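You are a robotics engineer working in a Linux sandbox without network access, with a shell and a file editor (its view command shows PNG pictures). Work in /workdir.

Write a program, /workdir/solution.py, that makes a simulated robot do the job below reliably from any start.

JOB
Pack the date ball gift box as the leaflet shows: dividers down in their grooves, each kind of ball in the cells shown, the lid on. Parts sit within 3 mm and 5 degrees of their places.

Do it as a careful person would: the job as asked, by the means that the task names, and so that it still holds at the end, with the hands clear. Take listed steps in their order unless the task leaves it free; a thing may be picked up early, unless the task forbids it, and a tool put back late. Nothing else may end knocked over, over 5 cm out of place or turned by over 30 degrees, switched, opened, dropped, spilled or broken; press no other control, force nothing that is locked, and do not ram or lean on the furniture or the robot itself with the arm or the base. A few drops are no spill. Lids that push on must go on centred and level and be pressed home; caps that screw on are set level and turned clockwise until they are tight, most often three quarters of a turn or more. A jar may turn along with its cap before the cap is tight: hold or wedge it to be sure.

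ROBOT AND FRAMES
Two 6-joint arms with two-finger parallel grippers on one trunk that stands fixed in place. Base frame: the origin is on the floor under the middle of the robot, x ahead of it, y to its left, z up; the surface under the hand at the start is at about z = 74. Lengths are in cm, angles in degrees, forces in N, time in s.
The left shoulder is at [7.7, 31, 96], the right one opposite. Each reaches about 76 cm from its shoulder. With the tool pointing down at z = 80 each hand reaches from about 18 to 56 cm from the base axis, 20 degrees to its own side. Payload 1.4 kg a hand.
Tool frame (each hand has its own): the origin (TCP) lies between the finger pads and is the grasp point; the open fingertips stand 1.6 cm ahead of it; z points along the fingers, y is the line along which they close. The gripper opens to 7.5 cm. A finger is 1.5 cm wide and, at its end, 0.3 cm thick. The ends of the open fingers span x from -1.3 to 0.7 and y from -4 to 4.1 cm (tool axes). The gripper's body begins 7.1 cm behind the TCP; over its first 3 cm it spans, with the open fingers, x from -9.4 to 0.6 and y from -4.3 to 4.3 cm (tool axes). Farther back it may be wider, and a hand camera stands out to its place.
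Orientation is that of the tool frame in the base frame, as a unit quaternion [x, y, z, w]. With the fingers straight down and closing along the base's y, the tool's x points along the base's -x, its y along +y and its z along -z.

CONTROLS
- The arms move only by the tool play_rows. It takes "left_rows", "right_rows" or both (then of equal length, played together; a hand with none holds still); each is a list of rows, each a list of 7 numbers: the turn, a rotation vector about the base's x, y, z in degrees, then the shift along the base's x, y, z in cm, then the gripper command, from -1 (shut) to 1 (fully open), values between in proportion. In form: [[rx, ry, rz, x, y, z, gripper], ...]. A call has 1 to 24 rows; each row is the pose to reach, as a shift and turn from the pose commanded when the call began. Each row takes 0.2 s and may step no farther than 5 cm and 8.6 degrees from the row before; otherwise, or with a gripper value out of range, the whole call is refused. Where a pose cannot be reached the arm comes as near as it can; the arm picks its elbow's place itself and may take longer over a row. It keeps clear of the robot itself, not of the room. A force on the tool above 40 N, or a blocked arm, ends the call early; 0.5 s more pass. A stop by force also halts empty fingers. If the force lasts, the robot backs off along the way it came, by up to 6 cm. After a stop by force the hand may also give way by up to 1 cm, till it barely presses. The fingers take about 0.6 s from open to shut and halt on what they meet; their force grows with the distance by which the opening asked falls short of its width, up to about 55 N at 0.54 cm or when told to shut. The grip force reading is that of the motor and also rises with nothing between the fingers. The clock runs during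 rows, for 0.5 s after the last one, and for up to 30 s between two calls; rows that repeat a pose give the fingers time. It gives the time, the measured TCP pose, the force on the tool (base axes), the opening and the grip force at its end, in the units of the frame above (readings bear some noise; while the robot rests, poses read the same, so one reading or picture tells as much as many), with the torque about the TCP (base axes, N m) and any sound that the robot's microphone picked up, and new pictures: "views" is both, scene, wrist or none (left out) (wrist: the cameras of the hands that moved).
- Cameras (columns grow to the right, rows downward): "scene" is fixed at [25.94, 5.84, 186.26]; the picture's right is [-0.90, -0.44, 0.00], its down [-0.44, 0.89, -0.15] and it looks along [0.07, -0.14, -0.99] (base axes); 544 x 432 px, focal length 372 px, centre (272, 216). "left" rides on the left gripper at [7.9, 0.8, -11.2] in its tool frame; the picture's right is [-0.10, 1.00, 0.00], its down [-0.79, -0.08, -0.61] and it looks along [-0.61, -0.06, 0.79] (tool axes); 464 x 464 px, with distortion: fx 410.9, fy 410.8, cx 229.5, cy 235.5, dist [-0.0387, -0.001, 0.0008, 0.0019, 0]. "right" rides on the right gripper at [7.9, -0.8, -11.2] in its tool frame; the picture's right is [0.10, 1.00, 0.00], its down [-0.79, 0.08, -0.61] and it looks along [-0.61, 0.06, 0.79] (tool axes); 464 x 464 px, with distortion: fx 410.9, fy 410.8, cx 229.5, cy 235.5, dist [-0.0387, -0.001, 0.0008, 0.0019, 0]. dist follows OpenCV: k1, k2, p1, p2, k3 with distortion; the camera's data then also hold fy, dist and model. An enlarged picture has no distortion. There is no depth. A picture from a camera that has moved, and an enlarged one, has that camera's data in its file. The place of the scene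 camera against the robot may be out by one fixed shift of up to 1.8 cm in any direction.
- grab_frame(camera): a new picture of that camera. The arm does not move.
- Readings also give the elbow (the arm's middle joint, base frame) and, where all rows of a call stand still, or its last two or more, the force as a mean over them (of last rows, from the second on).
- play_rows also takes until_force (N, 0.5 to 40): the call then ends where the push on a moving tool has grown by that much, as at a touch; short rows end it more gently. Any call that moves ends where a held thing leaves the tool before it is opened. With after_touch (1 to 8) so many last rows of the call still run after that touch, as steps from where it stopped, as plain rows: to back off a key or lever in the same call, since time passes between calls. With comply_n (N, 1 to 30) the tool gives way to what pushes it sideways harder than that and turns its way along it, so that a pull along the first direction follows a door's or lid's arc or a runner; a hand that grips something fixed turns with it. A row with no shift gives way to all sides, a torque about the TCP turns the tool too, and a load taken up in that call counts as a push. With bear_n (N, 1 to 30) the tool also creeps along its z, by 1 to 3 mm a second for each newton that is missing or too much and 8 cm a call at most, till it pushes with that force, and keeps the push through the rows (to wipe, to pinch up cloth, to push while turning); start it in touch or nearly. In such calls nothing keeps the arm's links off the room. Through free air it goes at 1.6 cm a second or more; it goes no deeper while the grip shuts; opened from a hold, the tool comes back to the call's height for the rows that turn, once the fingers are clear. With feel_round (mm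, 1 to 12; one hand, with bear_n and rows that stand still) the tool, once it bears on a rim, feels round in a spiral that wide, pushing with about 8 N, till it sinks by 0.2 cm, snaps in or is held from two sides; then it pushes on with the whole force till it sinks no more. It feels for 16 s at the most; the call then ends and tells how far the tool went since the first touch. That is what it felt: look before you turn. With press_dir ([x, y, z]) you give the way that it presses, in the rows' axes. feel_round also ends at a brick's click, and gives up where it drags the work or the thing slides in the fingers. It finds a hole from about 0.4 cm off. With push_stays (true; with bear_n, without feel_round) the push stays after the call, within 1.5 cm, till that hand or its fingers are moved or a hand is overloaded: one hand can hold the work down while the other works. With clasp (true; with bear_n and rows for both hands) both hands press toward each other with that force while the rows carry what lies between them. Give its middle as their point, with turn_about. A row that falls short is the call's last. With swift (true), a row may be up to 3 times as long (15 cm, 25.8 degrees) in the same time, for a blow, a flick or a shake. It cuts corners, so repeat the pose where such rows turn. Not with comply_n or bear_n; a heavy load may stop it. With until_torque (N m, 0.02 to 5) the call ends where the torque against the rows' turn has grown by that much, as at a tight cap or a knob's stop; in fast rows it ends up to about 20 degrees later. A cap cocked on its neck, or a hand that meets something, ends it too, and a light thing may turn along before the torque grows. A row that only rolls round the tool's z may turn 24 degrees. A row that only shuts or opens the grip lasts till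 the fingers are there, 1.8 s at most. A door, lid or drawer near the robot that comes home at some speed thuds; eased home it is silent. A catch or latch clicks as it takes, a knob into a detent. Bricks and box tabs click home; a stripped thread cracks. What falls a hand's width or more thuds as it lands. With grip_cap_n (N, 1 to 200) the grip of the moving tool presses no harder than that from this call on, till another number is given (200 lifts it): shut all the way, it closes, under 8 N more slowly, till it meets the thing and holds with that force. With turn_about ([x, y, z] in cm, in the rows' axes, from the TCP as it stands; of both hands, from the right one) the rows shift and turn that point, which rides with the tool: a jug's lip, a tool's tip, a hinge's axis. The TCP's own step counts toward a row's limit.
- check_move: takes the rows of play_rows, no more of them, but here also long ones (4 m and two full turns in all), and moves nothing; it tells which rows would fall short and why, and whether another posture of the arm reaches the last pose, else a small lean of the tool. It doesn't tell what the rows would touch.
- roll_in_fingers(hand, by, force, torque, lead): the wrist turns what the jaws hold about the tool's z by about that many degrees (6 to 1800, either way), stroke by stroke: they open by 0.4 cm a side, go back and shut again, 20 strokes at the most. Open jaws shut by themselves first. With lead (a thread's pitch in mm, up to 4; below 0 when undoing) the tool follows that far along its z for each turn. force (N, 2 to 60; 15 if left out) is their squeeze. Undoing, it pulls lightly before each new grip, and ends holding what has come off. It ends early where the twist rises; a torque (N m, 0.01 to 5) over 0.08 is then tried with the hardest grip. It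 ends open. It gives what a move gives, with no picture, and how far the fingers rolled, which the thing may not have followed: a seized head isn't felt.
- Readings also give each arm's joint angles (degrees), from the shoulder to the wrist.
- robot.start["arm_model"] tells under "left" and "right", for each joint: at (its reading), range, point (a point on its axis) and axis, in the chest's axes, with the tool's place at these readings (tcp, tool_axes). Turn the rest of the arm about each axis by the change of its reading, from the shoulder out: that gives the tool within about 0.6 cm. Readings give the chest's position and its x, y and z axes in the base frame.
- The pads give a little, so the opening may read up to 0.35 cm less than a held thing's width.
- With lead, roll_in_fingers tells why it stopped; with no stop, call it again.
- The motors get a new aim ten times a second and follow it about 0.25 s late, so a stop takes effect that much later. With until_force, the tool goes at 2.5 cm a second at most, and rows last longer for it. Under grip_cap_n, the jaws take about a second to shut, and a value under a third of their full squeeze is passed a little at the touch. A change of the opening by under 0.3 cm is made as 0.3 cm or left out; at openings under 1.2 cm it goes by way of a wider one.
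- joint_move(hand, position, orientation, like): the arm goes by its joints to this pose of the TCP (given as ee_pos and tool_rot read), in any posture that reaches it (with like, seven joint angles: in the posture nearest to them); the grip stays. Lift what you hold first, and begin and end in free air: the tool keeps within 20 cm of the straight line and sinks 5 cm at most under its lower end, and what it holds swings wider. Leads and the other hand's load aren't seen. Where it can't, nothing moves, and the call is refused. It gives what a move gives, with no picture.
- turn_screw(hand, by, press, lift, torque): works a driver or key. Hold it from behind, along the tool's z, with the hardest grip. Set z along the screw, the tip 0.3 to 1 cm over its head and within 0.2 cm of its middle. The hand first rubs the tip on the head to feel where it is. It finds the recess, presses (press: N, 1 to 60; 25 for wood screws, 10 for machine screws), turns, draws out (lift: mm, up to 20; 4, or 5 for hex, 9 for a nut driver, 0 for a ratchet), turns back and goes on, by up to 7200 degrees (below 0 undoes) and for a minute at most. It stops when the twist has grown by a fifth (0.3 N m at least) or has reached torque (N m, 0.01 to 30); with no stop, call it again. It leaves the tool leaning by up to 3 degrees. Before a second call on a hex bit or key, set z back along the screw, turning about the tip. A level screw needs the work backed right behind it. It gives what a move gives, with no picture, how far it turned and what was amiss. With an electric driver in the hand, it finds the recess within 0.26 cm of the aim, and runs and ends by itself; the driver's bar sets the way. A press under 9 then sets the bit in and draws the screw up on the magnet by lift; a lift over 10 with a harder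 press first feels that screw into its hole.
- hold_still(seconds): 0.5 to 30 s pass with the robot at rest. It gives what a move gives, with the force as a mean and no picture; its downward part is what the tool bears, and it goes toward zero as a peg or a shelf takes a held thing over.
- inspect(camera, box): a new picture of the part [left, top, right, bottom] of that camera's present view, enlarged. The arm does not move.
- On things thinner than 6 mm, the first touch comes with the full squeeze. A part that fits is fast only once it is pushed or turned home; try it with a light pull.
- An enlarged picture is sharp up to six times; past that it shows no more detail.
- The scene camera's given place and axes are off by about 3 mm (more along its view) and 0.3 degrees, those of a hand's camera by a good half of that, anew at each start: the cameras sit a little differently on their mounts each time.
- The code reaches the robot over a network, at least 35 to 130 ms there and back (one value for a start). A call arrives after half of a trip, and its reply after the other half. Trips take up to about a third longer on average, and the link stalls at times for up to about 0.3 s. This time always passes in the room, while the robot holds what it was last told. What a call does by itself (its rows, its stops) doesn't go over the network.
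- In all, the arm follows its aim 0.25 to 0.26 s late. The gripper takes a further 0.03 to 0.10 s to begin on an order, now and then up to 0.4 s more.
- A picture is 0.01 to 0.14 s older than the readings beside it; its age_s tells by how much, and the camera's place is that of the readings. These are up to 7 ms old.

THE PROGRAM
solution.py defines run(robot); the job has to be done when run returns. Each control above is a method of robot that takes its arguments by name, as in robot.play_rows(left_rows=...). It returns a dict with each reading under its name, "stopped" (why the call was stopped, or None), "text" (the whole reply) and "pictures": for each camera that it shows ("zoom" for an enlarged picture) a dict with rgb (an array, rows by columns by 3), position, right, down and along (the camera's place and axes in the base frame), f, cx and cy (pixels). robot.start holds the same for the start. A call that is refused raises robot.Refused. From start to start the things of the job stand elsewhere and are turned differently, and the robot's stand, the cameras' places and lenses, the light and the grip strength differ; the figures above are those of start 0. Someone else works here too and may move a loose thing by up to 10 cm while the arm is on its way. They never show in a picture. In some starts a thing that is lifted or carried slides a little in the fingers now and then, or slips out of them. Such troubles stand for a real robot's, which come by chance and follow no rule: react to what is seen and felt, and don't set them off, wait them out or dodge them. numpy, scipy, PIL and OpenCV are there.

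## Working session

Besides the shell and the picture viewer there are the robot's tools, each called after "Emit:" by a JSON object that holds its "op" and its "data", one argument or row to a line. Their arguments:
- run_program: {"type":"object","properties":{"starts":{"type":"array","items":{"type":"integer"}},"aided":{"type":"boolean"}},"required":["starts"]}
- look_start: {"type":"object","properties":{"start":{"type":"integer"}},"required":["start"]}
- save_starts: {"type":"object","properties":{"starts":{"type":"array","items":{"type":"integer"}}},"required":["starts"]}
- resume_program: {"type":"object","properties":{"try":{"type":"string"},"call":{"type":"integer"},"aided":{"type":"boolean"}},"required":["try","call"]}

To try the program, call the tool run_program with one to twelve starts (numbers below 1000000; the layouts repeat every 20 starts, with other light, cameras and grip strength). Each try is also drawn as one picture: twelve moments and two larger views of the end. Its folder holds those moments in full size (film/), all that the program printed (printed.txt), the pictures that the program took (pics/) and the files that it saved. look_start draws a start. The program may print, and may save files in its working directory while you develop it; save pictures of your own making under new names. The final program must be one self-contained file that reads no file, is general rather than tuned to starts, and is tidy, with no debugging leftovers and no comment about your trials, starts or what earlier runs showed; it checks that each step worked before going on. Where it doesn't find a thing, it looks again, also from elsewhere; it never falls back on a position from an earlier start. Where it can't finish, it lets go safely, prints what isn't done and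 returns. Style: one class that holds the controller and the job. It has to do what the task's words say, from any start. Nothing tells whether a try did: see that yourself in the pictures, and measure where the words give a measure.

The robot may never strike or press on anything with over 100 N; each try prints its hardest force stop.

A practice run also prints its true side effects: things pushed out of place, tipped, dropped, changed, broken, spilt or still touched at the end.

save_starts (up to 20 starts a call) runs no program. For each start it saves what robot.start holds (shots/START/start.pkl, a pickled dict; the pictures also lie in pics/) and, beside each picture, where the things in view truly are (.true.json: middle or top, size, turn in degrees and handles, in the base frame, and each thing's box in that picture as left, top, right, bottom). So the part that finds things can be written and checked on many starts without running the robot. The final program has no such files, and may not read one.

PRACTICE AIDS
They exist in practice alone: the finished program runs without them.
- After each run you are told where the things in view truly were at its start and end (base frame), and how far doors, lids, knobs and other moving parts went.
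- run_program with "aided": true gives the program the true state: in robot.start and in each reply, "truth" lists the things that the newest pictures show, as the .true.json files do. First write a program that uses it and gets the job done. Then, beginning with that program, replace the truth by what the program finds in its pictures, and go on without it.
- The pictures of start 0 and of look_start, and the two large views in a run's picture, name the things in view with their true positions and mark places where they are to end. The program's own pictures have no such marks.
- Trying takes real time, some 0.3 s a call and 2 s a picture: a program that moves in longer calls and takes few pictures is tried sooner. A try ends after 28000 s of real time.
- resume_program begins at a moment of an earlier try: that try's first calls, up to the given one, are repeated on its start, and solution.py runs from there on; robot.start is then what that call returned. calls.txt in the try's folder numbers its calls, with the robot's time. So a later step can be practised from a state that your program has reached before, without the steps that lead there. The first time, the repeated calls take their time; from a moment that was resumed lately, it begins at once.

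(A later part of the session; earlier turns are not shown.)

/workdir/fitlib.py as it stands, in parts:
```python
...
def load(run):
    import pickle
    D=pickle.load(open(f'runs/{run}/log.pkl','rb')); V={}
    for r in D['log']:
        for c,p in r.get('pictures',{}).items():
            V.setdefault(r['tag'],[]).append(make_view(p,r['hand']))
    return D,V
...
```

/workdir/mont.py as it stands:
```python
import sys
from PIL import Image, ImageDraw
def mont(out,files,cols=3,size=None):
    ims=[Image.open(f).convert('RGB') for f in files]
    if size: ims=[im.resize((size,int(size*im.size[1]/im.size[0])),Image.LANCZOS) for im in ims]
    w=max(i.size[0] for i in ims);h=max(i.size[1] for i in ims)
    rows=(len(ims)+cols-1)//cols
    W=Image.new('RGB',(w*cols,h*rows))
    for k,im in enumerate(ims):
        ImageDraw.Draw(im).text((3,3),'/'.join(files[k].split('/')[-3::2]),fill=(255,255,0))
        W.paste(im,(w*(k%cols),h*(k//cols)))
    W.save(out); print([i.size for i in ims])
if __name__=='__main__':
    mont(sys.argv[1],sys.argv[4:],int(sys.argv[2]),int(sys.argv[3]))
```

View /workdir/v/m.png

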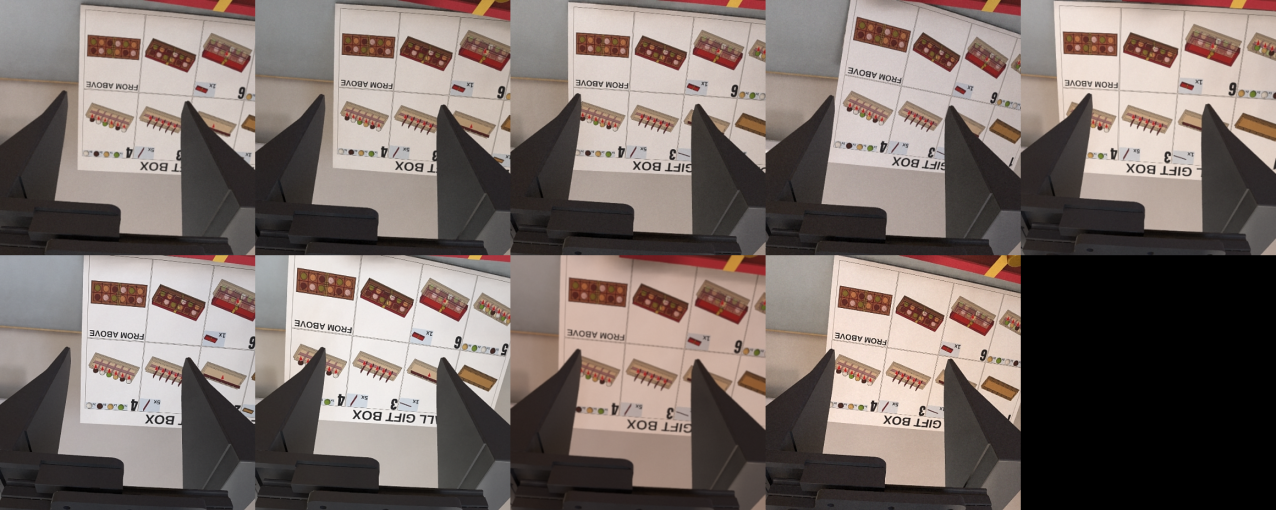

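```bash
cd /workdir && python3 - <<'E'
import pickle,numpy as np
np.set_printoptions(precision=2,suppress=True)
log=pickle.load(open('runs/022_start16/log.pkl','rb'))
for a,b in ((62,78),(103,116),(142,157),(280,298)):
  for n in range(a,b):
    name,kw,r=log[n-1]
    if name=='play_rows':
        box=[t['centre'] for t in r.get('truth',[]) if t['name']=='wooden gift box']
        print(n,np.array(kw.get('right_rows',[[0]])[-1]),r['right_ee_pos'],r['right_ft_force'],box)
  print()
E
python3 mont.py v/m.png 2 640 runs/022_start11/fit021.jpg runs/022_start11/fit027.jpg runs/022_start16/fit143.jpg runs/022_start16/fit148.jpg; cp runs/022_start16/fit144.jpg v/m2.jpg; ls runs/022_start11/pics/*.png
```

```text
63 [-0.89  3.04  0.01 -0.82 -0.23 -2.14 -1.  ] [46.0, -16.77, 79.68] [0.2, 0.2, 2.1] [[45.9, -14.5, 75.5]]
64 [ 0.05  0.12  0.08  0.   -0.03 -0.19 -1.  ] [46.0, -16.78, 79.49] [-1.7, 0.2, 0.4] [[45.9, -14.5, 75.5]]
67 [-2.06  1.63 -0.06 -0.96 -0.73 -0.76 -1.  ] [45.66, -17.08, 78.87] [-0.8, -0.8, 0.7] [[45.6, -14.6, 75.5]]
70 [-2.16  2.41  0.07 -1.19 -0.78 -1.57 -1.  ] [45.2, -17.41, 77.95] [-1.8, 0.1, 4.3] [[45.2, -15.0, 75.5]]
73 [-2.03  2.22  0.17 -1.23 -0.84 -1.76 -1.  ] [45.18, -17.52, 77.49] [1.5, 1.2, 10.7] [[45.2, -15.0, 75.5]]
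76 [ 4.83 -6.14  0.02  2.97  1.77  2.99 -1.  ] [45.32, -17.34, 77.7] [-1.1, 0.1, -0.8] [[45.2, -15.0, 75.5]]
77 [ 0.    0.    0.    0.    0.    0.   -0.63] [45.33, -17.36, 77.72] [-0.4, 0.5, -0.6] [[45.2, -15.0, 75.5]]

103 [ 0.09  1.67  0.34 -0.49 -0.02 -1.02 -1.  ] [42.37, -23.94, 79.22] [-1.7, -0.1, 1.7] [[45.1, -15.0, 75.5]]
106 [-0.06  0.82  0.03 -0.52 -0.04 -0.63 -1.  ] [42.25, -23.95, 78.86] [1.3, -0.1, 2.0] [[45.0, -15.0, 75.5]]
109 [-0.16  1.4  -0.04 -0.63 -0.13 -1.21 -1.  ] [41.99, -24.0, 77.78] [0.6, 0.7, 2.4] [[44.8, -15.0, 75.5]]
112 [-0.33  1.37 -0.18 -0.86 -0.13 -1.82 -1.  ] [41.94, -24.01, 77.38] [-0.8, 0.8, 11.3] [[44.8, -15.0, 75.5]]
115 [ 0.71 -3.98 -0.12  1.88  0.3   2.43 -1.  ] [41.94, -23.96, 77.56] [-1.9, -0.3, -0.2] [[44.8, -15.0, 75.5]]

144 [-0.44  1.15 -0.04 -0.67 -0.21 -0.49 -1.  ] [42.11, -19.22, 78.91] [0.8, -0.5, 1.8] [[44.7, -15.1, 75.5]]
147 [-0.53  1.95  0.   -0.89 -0.24 -1.25 -1.  ] [41.62, -19.29, 77.79] [0.9, 0.6, 2.7] [[44.2, -15.2, 75.5]]
150 [-0.64  2.17 -0.24 -1.1  -0.28 -1.83 -1.  ] [41.63, -19.27, 77.56] [0.2, 0.7, 10.8] [[44.2, -15.2, 75.5]]
153 [-0.46  1.51 -0.02 -0.82 -0.24 -0.99 -1.  ] [41.58, -19.26, 77.36] [0.2, 0.0, 16.0] [[44.2, -15.2, 75.5]]
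156 [ 2.22 -7.06 -0.01  3.27  1.01  3.41 -1.  ] [41.69, -19.26, 77.61] [1.0, 0.7, 0.9] [[44.2, -15.2, 75.5]]

280 [ 0.13  2.34  0.27 -0.91 -0.12 -0.1  -1.  ] [40.86, -5.44, 80.62] [0.2, 0.8, -0.8] [[42.9, -15.7, 75.5]]
283 [-1.51  1.14 -0.   -0.27 -0.29 -1.68 -1.  ] [40.54, -5.64, 79.57] [-2.3, -2.2, 0.5] [[42.8, -15.8, 75.5]]
286 [-1.52  2.99  0.12 -1.41 -0.78 -1.1  -1.  ] [40.28, -5.72, 79.04] [1.1, 0.7, 1.8] [[42.6, -15.9, 75.5]]
289 [-1.46  3.08  0.13 -1.35 -0.69 -1.49 -1.  ] [39.67, -5.99, 78.1] [2.1, 1.4, 5.1] [[42.1, -16.1, 75.5]]
292 [-1.47  3.33  0.18 -1.49 -0.8  -1.72 -1.  ] [39.52, -5.98, 77.92] [1.1, 0.2, 8.9] [[42.1, -16.1, 75.5]]
295 [-1.25  2.47  0.11 -1.19 -0.65 -1.04 -1.  ] [39.34, -5.96, 77.61] [0.7, 0.3, 15.9] [[42.1, -16.1, 75.5]]

[(640, 640), (640, 640), (640, 640), (640, 640)]
runs/022_start11/pics/000_left.png
runs/022_start11/pics/000_right.png
runs/022_start11/pics/000_scene.png
runs/022_start11/pics/004_right.png
runs/022_start11/pics/006_right.png
runs/022_start11/pics/009_right.png
runs/022_start11/pics/011_right.png
runs/022_start11/pics/014_right.png
runs/022_start11/pics/020_left.png
runs/022_start11/pics/023_left.png
runs/022_start11/pics/025_right.png
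runs/022_start11/pics/028_right.png
runs/022_start11/pics/030_right.png
runs/022_start11/pics/033_right.png
runs/022_start11/pics/035_right.png
```

View /workdir/v/m.png

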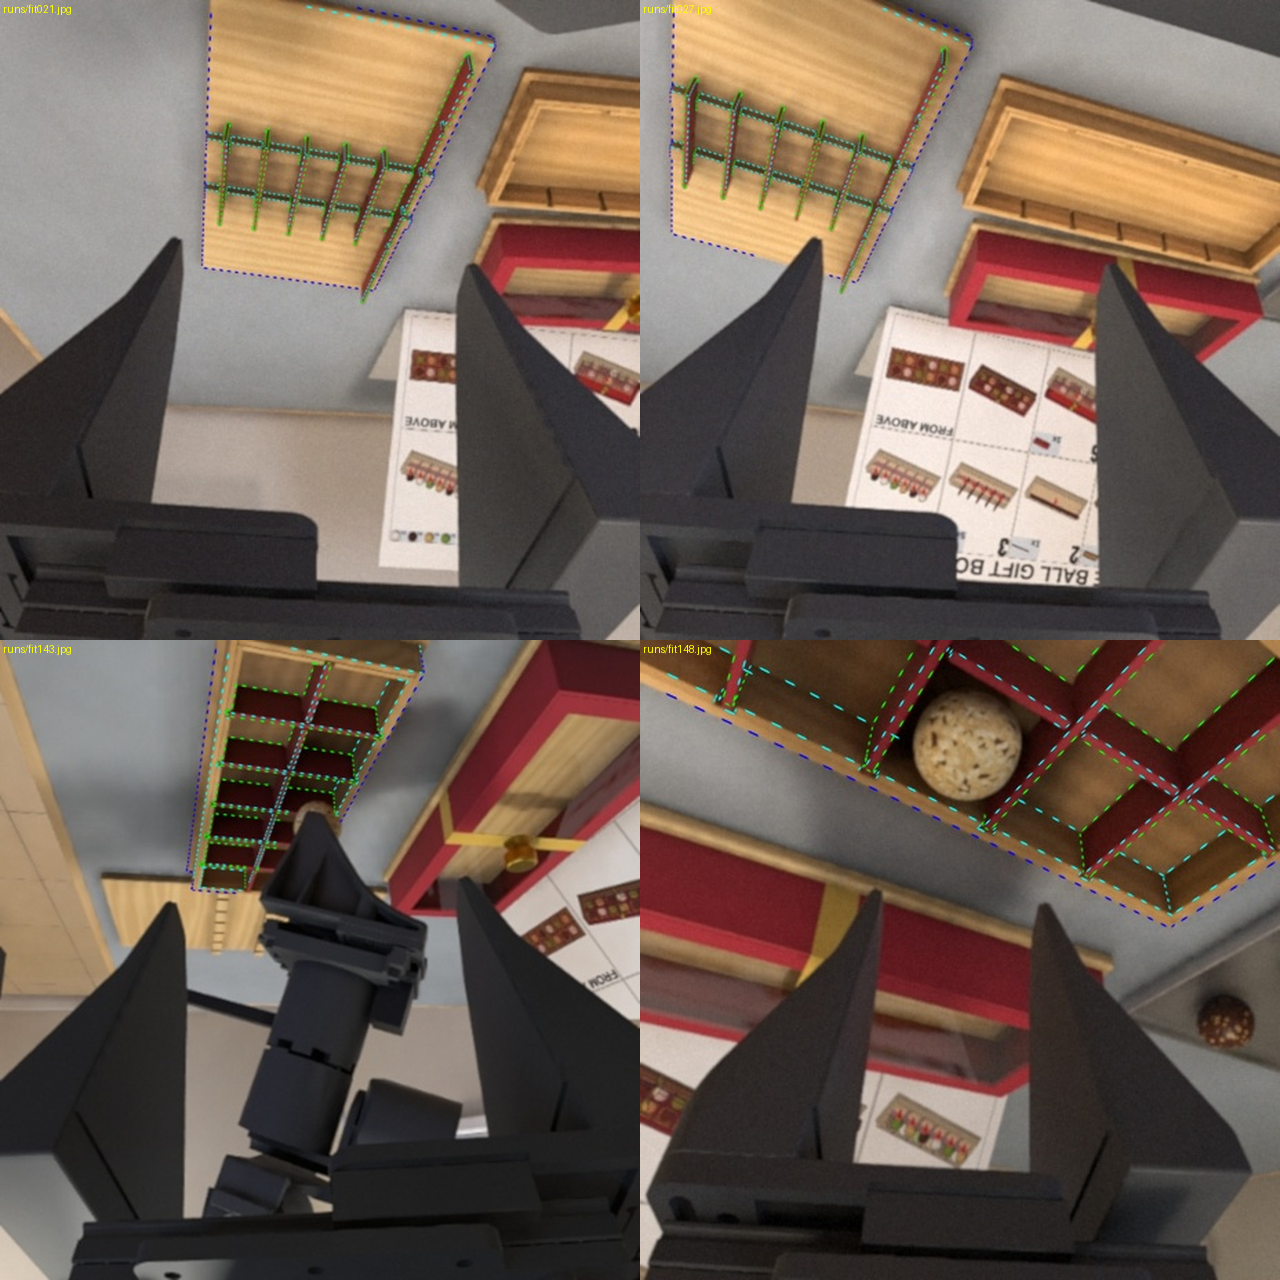

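```bash
cd /workdir && ls && wc -l src/*.py && cat src/a_geometry.py src/b_models.py
```

```text
__pycache__
an1.py
an10.py
an11.py
an12.py
an13.py
an14.py
an15.py
an16.py
an16h.py
an17.py
an18.py
an19.py
an2.py
an20.py
an3.py
an4.py
an5.py
an6.py
an7.py
an8.py
an9.py
build.py
dev.py
devtail.py
ed.py
exp1.py
fitlib.py
kin.py
lib.py
mod.py
mont.py
pics
runs
shots
solution.py
src
start0
summ.py
t1.py
t2.py
t3.py
t_scene.py
tr.py
v
vis.py
  197 src/a_geometry.py
  112 src/b_models.py
  261 src/c_vision.py
  110 src/cc_balls.py
   26 src/d_setup.py
  237 src/e_arms.py
  167 src/f_job.py
  201 src/g_balls.py
 1311 total
"""Pack the date ball gift box: dividers, balls by the leaflet's key, lid.

Each part is a model made of blocks, fitted to the edges in the pictures. The fit also tells where
the hands truly are, so every close move is steered by what the cameras see. While one hand sets a
divider or the lid, the other hand's camera watches from the side. Lengths are in cm, angles in degrees.
"""
from itertools import product
from types import SimpleNamespace as Bag

import cv2
import numpy as np
from scipy.spatial.transform import Rotation as Rot

TABLE_Z = 74.0
PITCH, FLOOR, RIM = 4.6, 0.8, 3.0                # the box: cell size, height of its floor and its rim
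CARD_HEIGHT, LONG_HALF, SHORT_HALF = 2.2, 14.0, 4.8
RACK_TOP, RACK_PITCH = 1.2, 3.09
LID_HEIGHT, KNOB_HEIGHT, LID_REST = 4.0, 2.2, 0.9
BALL_RADIUS, BALL_Z = 1.65, TABLE_Z + 1.85       # a ball lies on the table or on the thin tray
CELLS = np.array([(x, y, FLOOR + 1.6) for x in (PITCH / 2, -PITCH / 2) for y in PITCH * np.arange(2.5, -3, -1)])
FULL_OPENING, FINGER_TIP, ARM_GAP = 7.5, 1.6, 6.0
PLAIN, WOOD, RED, BLANK = range(4)               # what a block is made of; BLANK only hides things
STEP_NEEDED = np.array([0.13, 0.10, 0.10])       # least step of redness, warmth, brightness at an edge
KINDS = ["coconut", "plain date", "sesame", "pistachio"]
BALL_TONES = np.array([(0, 0, 0.5), (0.17, 0.27, -0.6), (0.07, 0.2, 0.2), (-0.02, 0.29, -0.15)])      # against grey
PRINTED_TONES = np.array([(0.1, 0.12, -0.3), (0.32, 0.35, -1.3), (0.2, 0.37, -0.6), (0.08, 0.39, -0.9)])  # against paper
BALL_GRIP = 3.0
BALL_IN_HAND, KNOB_IN_HAND = np.array([-0.2, 0, 1.15]), np.array([-0.3, 0, 0.7])
JOINTS = [0, 1, 3, 4, 5, 6]
SHOULDER, ELBOW = 1, 2                           # the shoulder raises and lowers the hand most exactly
JOINT_DRAG = np.array([0.22, 0.8, 0.48, 0.5, 0.55, 0.36])       # first guess of each joint's dead band
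JOINT_SCATTER = np.array([0.07, 0.06, 0.13, 0.15, 0.13, 0.11])  # how exactly each joint can be set
JOINT_RUN_UP = np.array([0.3, 0.3, 0.4, 0.7, 0.6, 0.5])         # the shortest move that ends so exactly
JOINT_STIFFNESS = np.array([80, 80, 80, 10, 10, 10])            # N m per radian
UP = np.array([0.0, 0.0, 1.0])

# How far a fit may move a body: turns about, then shifts along, its own axes.
HAND_SLACK = (2.0, 2.0, 2.0, 0.6, 0.6, 0.6)
RESTING_SLACK = (0.01, 0.01, 0.7, 0.3, 0.3, 0.005)
RACKED_SLACK = (2.0, 0.1, 0.6, 0.2, 0.06, 0.01)
SEATED_SLACK = (1.0, 0.1, 0.3, 0.07, 0.04, 0.02)
PINCHED_SLACK = (0.5, 3.0, 0.5, 0.4, 0.15, 0.4)
KNOB_SLACK = (1.5, 1.5, 2.0, 0.3, 0.3, 0.3)
GROOVED_SLACK = (1.0, 2.0, 0.3, 0.07, 0.06, 0.5)


# ---------------------------------------------------------------- geometry

def frame(pos=(0, 0, 0), yaw=0.0, pitch=0.0, roll=0.0):
    T = np.eye(4)
    T[:3, :3] = Rot.from_euler("ZYX", [yaw, pitch, roll], degrees=True).as_matrix()
    T[:3, 3] = pos
    return T


def tool_frame(pos, yaw=0.0, tilt=0.0):
    """Fingers down, leaning forward by tilt in the direction yaw, with the camera behind them."""
    return frame(pos, yaw, 180 - tilt)


def turn(rotvec):
    return cv2.Rodrigues(np.radians(np.asarray(rotvec, float)))[0]


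def inv(T):
    return np.linalg.inv(T)


def apply(T, points):
    return np.asarray(points, float) @ T[:3, :3].T + T[:3, 3]


def gap(A, B):
    """Turn and shift that take pose A to pose B, in the outer axes."""
    return np.r_[Rot.from_matrix(B[:3, :3] @ A[:3, :3].T).as_rotvec(degrees=True), B[:3, 3] - A[:3, 3]]


def moved(T, step):
    M = np.eye(4)
    M[:3, :3] = turn(step[:3]) @ T[:3, :3]
    M[:3, 3] = T[:3, 3] + step[3:]
    return M


def raised(T, height):
    return frame(height * UP) @ T


def yaw_of(T):
    return np.degrees(np.arctan2(T[1, 0], T[0, 0]))


def bearing(vector):
    return np.degrees(np.arctan2(vector[1], vector[0]))


def wrap(angle, period=360):
    return (angle + period / 2) % period - period / 2


def norm(v):
    return np.linalg.norm(v, axis=-1)


def unit(v):
    return v / np.maximum(norm(v), 1e-9)[..., None]


def forward(arm, q):
    """Tool pose, Jacobian (per degree) and joint places of an arm at these joint angles."""
    R, p = arm.chest[:3, :3], arm.chest[:3, 3]
    axes, places = [], []
    for axis, point, angle in zip(arm.axes, arm.points, q - arm.zero):
        axes.append(R @ axis)
        places.append(R @ point + p)
        R = R @ turn(axis * angle)
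        p = places[-1] - R @ point
    T = np.eye(4)
    T[:3, :3], T[:3, 3] = R @ arm.tool[:3, :3], R @ arm.tool[:3, 3] + p
    axes, places = np.array(axes), np.array(places)
    return T, np.vstack([axes.T, np.radians(1) * np.cross(axes, T[:3, 3] - places).T]), places


def inverse(arm, goal, q, margin=2.0):
    """Joint angles for a pose, and by how much it is missed. The place counts for more than the turn."""
    weight = np.array([1, 1, 1, 5, 5, 5])
    low, high = arm.limits[:, 0] + margin, arm.limits[:, 1] - margin
    q = np.clip(q, low, high)
    for _ in range(40):
        T, J, _ = forward(arm, q)
        miss, J = gap(T, goal) * weight, J * weight[:, None]
        step = np.linalg.solve(J.T @ J + 1e-3 * np.eye(6), J.T @ miss)
        J = J * ~(((q <= low) & (step < 0)) | ((q >= high) & (step > 0)))
        step = np.linalg.solve(J.T @ J + 1e-3 * np.eye(6), J.T @ miss)
        q = np.clip(q + step * min(1, 20 / max(np.abs(step).max(), 1e-9)), low, high)
        if np.abs(step).max() < 1e-3:
            break
    return q, norm(miss)


def arm_spheres(arm, q):
    """Centres and radii of spheres that cover an arm from its elbow on."""
    T, _, places = forward(arm, q)
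    hand = apply(T, [(0, 0, -0.5), (-2.5, 0, -4), (-1.5, 0, -8.5), (-7, 0, -8.5), (-4.4, 0, -14), (7.9, 0, -11.2)])
    links = np.vstack([np.linspace(places[2], places[3], 5), places[4]])
    return np.vstack([hand, links]), np.array([3.5, 4.5, 5, 5, 5, 3] + [5] * 6)


def tip_frame(pos, yaw=0.0, tilt=0.0):
    """The tool's pose when the fingertips are at pos."""
    return tool_frame(pos, yaw, tilt) @ frame((0, 0, -FINGER_TIP))


def holding(point, in_hand, yaw, tilt):
    """The tool's pose when this point of the hand is at that point."""
    return tool_frame(point, yaw, tilt) @ frame(-in_hand)


def paced(start, poses):
    """The same poses, with more put between those that lie too far apart for a row."""
    rows = []
    for T in poses:
        step = gap(start, T)
        n = int(max(norm(step[:3]) / 8.2, norm(step[3:]) / 4.6)) + 1
        rows += [moved(start, step * k / n) for k in range(1, n + 1)]
        start = T
    return rows


def rest_angles(arm, goal):
    """Joint angles from which a pose is best sought: the elbow up, the arm swung toward it."""
    side, radial = np.sign(arm.axes[0][2]), bearing(goal[:3, 3] - arm.base)
    return np.array([side * radial, 35, 75, 60, 90, side * wrap(radial - bearing(goal[:3, 1]) + 90)])


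def swing(arm, T):
    return np.kron(np.eye(2), frame(yaw=bearing(T[:3, 3] - arm.base))[:3, :3])


def true_pose(arm, read):
    """Where the hand is when its motors read this pose. The error swings round with the arm."""
    return moved(read, swing(arm, read) @ arm.bias)


def read_pose(arm, true):
    read = true
    for _ in range(3):
        read = moved(true, -swing(arm, read) @ arm.bias)
    return read


def viewpoint(arm, target, heading, elevation, distance):
    """The pose of a hand whose camera has the target in the upper part of its picture, clear of the fingers."""
    sight = arm.hand.mount[:3, :3] @ unit(np.array([0, -0.3, 1]))
    T = tool_frame((0, 0, 0), heading, 90 - elevation - np.degrees(np.arctan2(-sight[0], sight[2])))
    T[:3, 3] = target - T[:3, :3] @ (arm.hand.mount[:3, 3] + distance * sight)
    return T

# ---------------------------------------------------------------- models of the parts

def block(x, y, z, stuff, bevel=0.0):
    return [min(x), min(y), min(z), max(x), max(y), max(z), stuff, bevel]


def make_shape(blocks, ends=(), step=0.8):
    """A model made of blocks, with points strung along its edges. The ends are the points by which it is lined up."""
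    blocks = np.array(blocks, float)
    rows = []
    for b, a in product(blocks, range(3)):
        length = b[3 + a] - b[a]
        if b[6] == BLANK or length < 0.22:
            continue
        n = max(1, round(length / (step if length > 3 else step / 2)))
        for signs, k in product(product((-1, 1), repeat=2), range(n)):
            outward = np.insert(signs, a, 0)
            point = (b[:3] + b[3:6] + outward * (b[3:6] - b[:3])) / 2
            point[a] = b[a] + length * (k + 0.5) / n
            rows.append([*point, *np.eye(3)[a], *outward, length / n, b[6], b[7]])
    rows = np.array(rows).reshape(-1, 12)
    points, axes, outward = rows[:, :3], rows[:, 3:6], rows[:, 6:9]
    across, filled = np.cross(axes, outward), 0
    for probe in (outward, -outward, across, -across):
        p = (points + 0.01 * probe)[:, None]
        within = ((p > blocks[:, :3]) & (p < blocks[:, 3:6])).all(2)
        filled = filled + (within & (blocks[:, 6] == rows[:, 10:11])).any(1)
    rows = rows[filled % 2 == 1]
    return Bag(blocks=blocks, points=rows[:, :3], axes=rows[:, 3:6], outward=rows[:, 6:9], span=rows[:, 9],
               stuff=rows[:, 10], bevel=rows[:, 11], ends=np.array(list(ends), float))


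def between(half, cuts, width):
    """The stretches that remain of -half..half when slots of this width are cut at these places."""
    ends = [-half] + [c + s * width / 2 for c in cuts for s in (-1, 1)] + [half]
    return list(zip(ends[::2], ends[1::2]))


def box_shape():
    blocks = [block((-5.8, 5.8), (-15, 15), (0, FLOOR), WOOD, 0.1)]
    for s in (-1, 1):
        blocks += [block((s * 4.9, s * 5.3), (-14.5, 14.5), (FLOOR, RIM), WOOD, 0.05),
                   block((-4.9, 4.9), (s * 14.1, s * 14.5), (FLOOR, RIM), WOOD, 0.05)]
        for z, width in (((FLOOR, RIM - 0.2), 0.42), ((RIM - 0.2, RIM), 0.62)):
            blocks += [block((s * 4.6, s * 4.9), y, z, WOOD) for y in between(14.1, PITCH * np.arange(-2, 3), width)]
            blocks += [block(x, (s * 13.8, s * 14.1), z, WOOD) for x in between(4.6, [0], width)]
    return make_shape(blocks)


def divider_shape(long):
    """Along x, standing on z = 0. The long one has five slots from above, a short one has one from below."""
    half, cuts = (LONG_HALF, PITCH * np.arange(-2, 3)) if long else (SHORT_HALF, [0])
    layers = [((0, 1.07), [], 0), ((1.07, 2.0), cuts, 0.42), ((2.0, CARD_HEIGHT), cuts, 0.62)]
    blocks = [block(x, (-0.145, 0.145), z if long else CARD_HEIGHT - np.array(z), RED)
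              for z, slots, width in layers for x in between(half, slots, width)]
    return make_shape(blocks, [(-half, 0, 0), (half, 0, 0)], 0.6)


def rack_shape():
    middle = -2.5 * RACK_PITCH
    blocks = [block((-14.85, 14.85), (middle - 9.38, middle + 9.38), (0, RACK_TOP), WOOD, 0.3)]
    for s, y in product((-1, 1), between(9.25, RACK_PITCH * np.arange(-2.5, 3), 0.6)):
        blocks.append(block((s * 2.2, s * 3.4), middle + np.array(y), (RACK_TOP, RACK_TOP + 0.7), WOOD))
    return make_shape(blocks)


def lid_shape():
    top = LID_HEIGHT
    blocks = [block((-5.73, 5.73), (-0.8, 0.8), (top, top + 0.03), WOOD),
              block((-1.3, 1.3), (-1.3, 1.3), (top, top + KNOB_HEIGHT), BLANK)]
    for s in (-1, 1):
        blocks += [block((s * 5.4, s * 5.7), (-14.9, 14.9), (0, top), RED),
                   block((-5.4, 5.4), (s * 14.6, s * 14.9), (0, top), RED),
                   block((s * 4.2, s * 5.4), (-14.6, 14.6), (top - 0.3, top), RED),
                   block((-4.2, 4.2), (s * 13.4, s * 14.6), (top - 0.3, top), RED),
                   block((s * 5.7, s * 5.73), (-0.8, 0.8), (0, top), WOOD)]
    return make_shape(blocks, product((-5.4, 5.4), (-14.6, 14.6), [0]))


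def ball_shape():
    return make_shape([block((-r, r), (-r, r), (-h, h), BLANK) for r, h in ((1.7, 0.6), (1.2, 1.6))], [(0, 0, 0)])


def gripper_hulls(width, own):
    """Corners of convex pieces that cover a gripper, in its tool frame."""
    sections = [(1.9, -1.0, 0.8, 0.5), (-1.6, -3.0, 1.1, 1.15), (-5.2, -5.4, 1.5, 2.8), (-7.1, -9.4, 1.6, 3.1)]
    hulls = [[(x, s * (width / 2 + y), z) for z, front, back, thick in pair for x in (front, back) for y in (-0.2, thick)]
             for s in (-1, 1) for pair in zip(sections, sections[1:])]
    hulls.append(list(product((-9.4, -0.5 if own else 1.6), (-5.2, 5.2), (-6.6, -10.2))))
    return hulls if own else hulls + [list(product((-8, -1), (-3.5, 3.5), (-10, -22))),
                                      list(product((-1, 10), (-3, 3), (-9, -14)))]


def body(name, shape, local, parent=None, slack=None):
    """Something with a pose, which may ride on another body."""
    return Bag(name=name, shape=shape, local=local, parent=parent, slack=slack, seen=False, kind=None)


def pose_of(thing):
    return thing.local if thing.parent is None else pose_of(thing.parent) @ thing.local


def rides_on(thing, other):
    return thing is other or (thing.parent is not None and rides_on(thing.parent, other))


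def attach(thing, parent, slack):
    pose = pose_of(thing)
    thing.parent, thing.slack = parent, slack
    thing.local = pose if parent is None else inv(pose_of(parent)) @ pose
```

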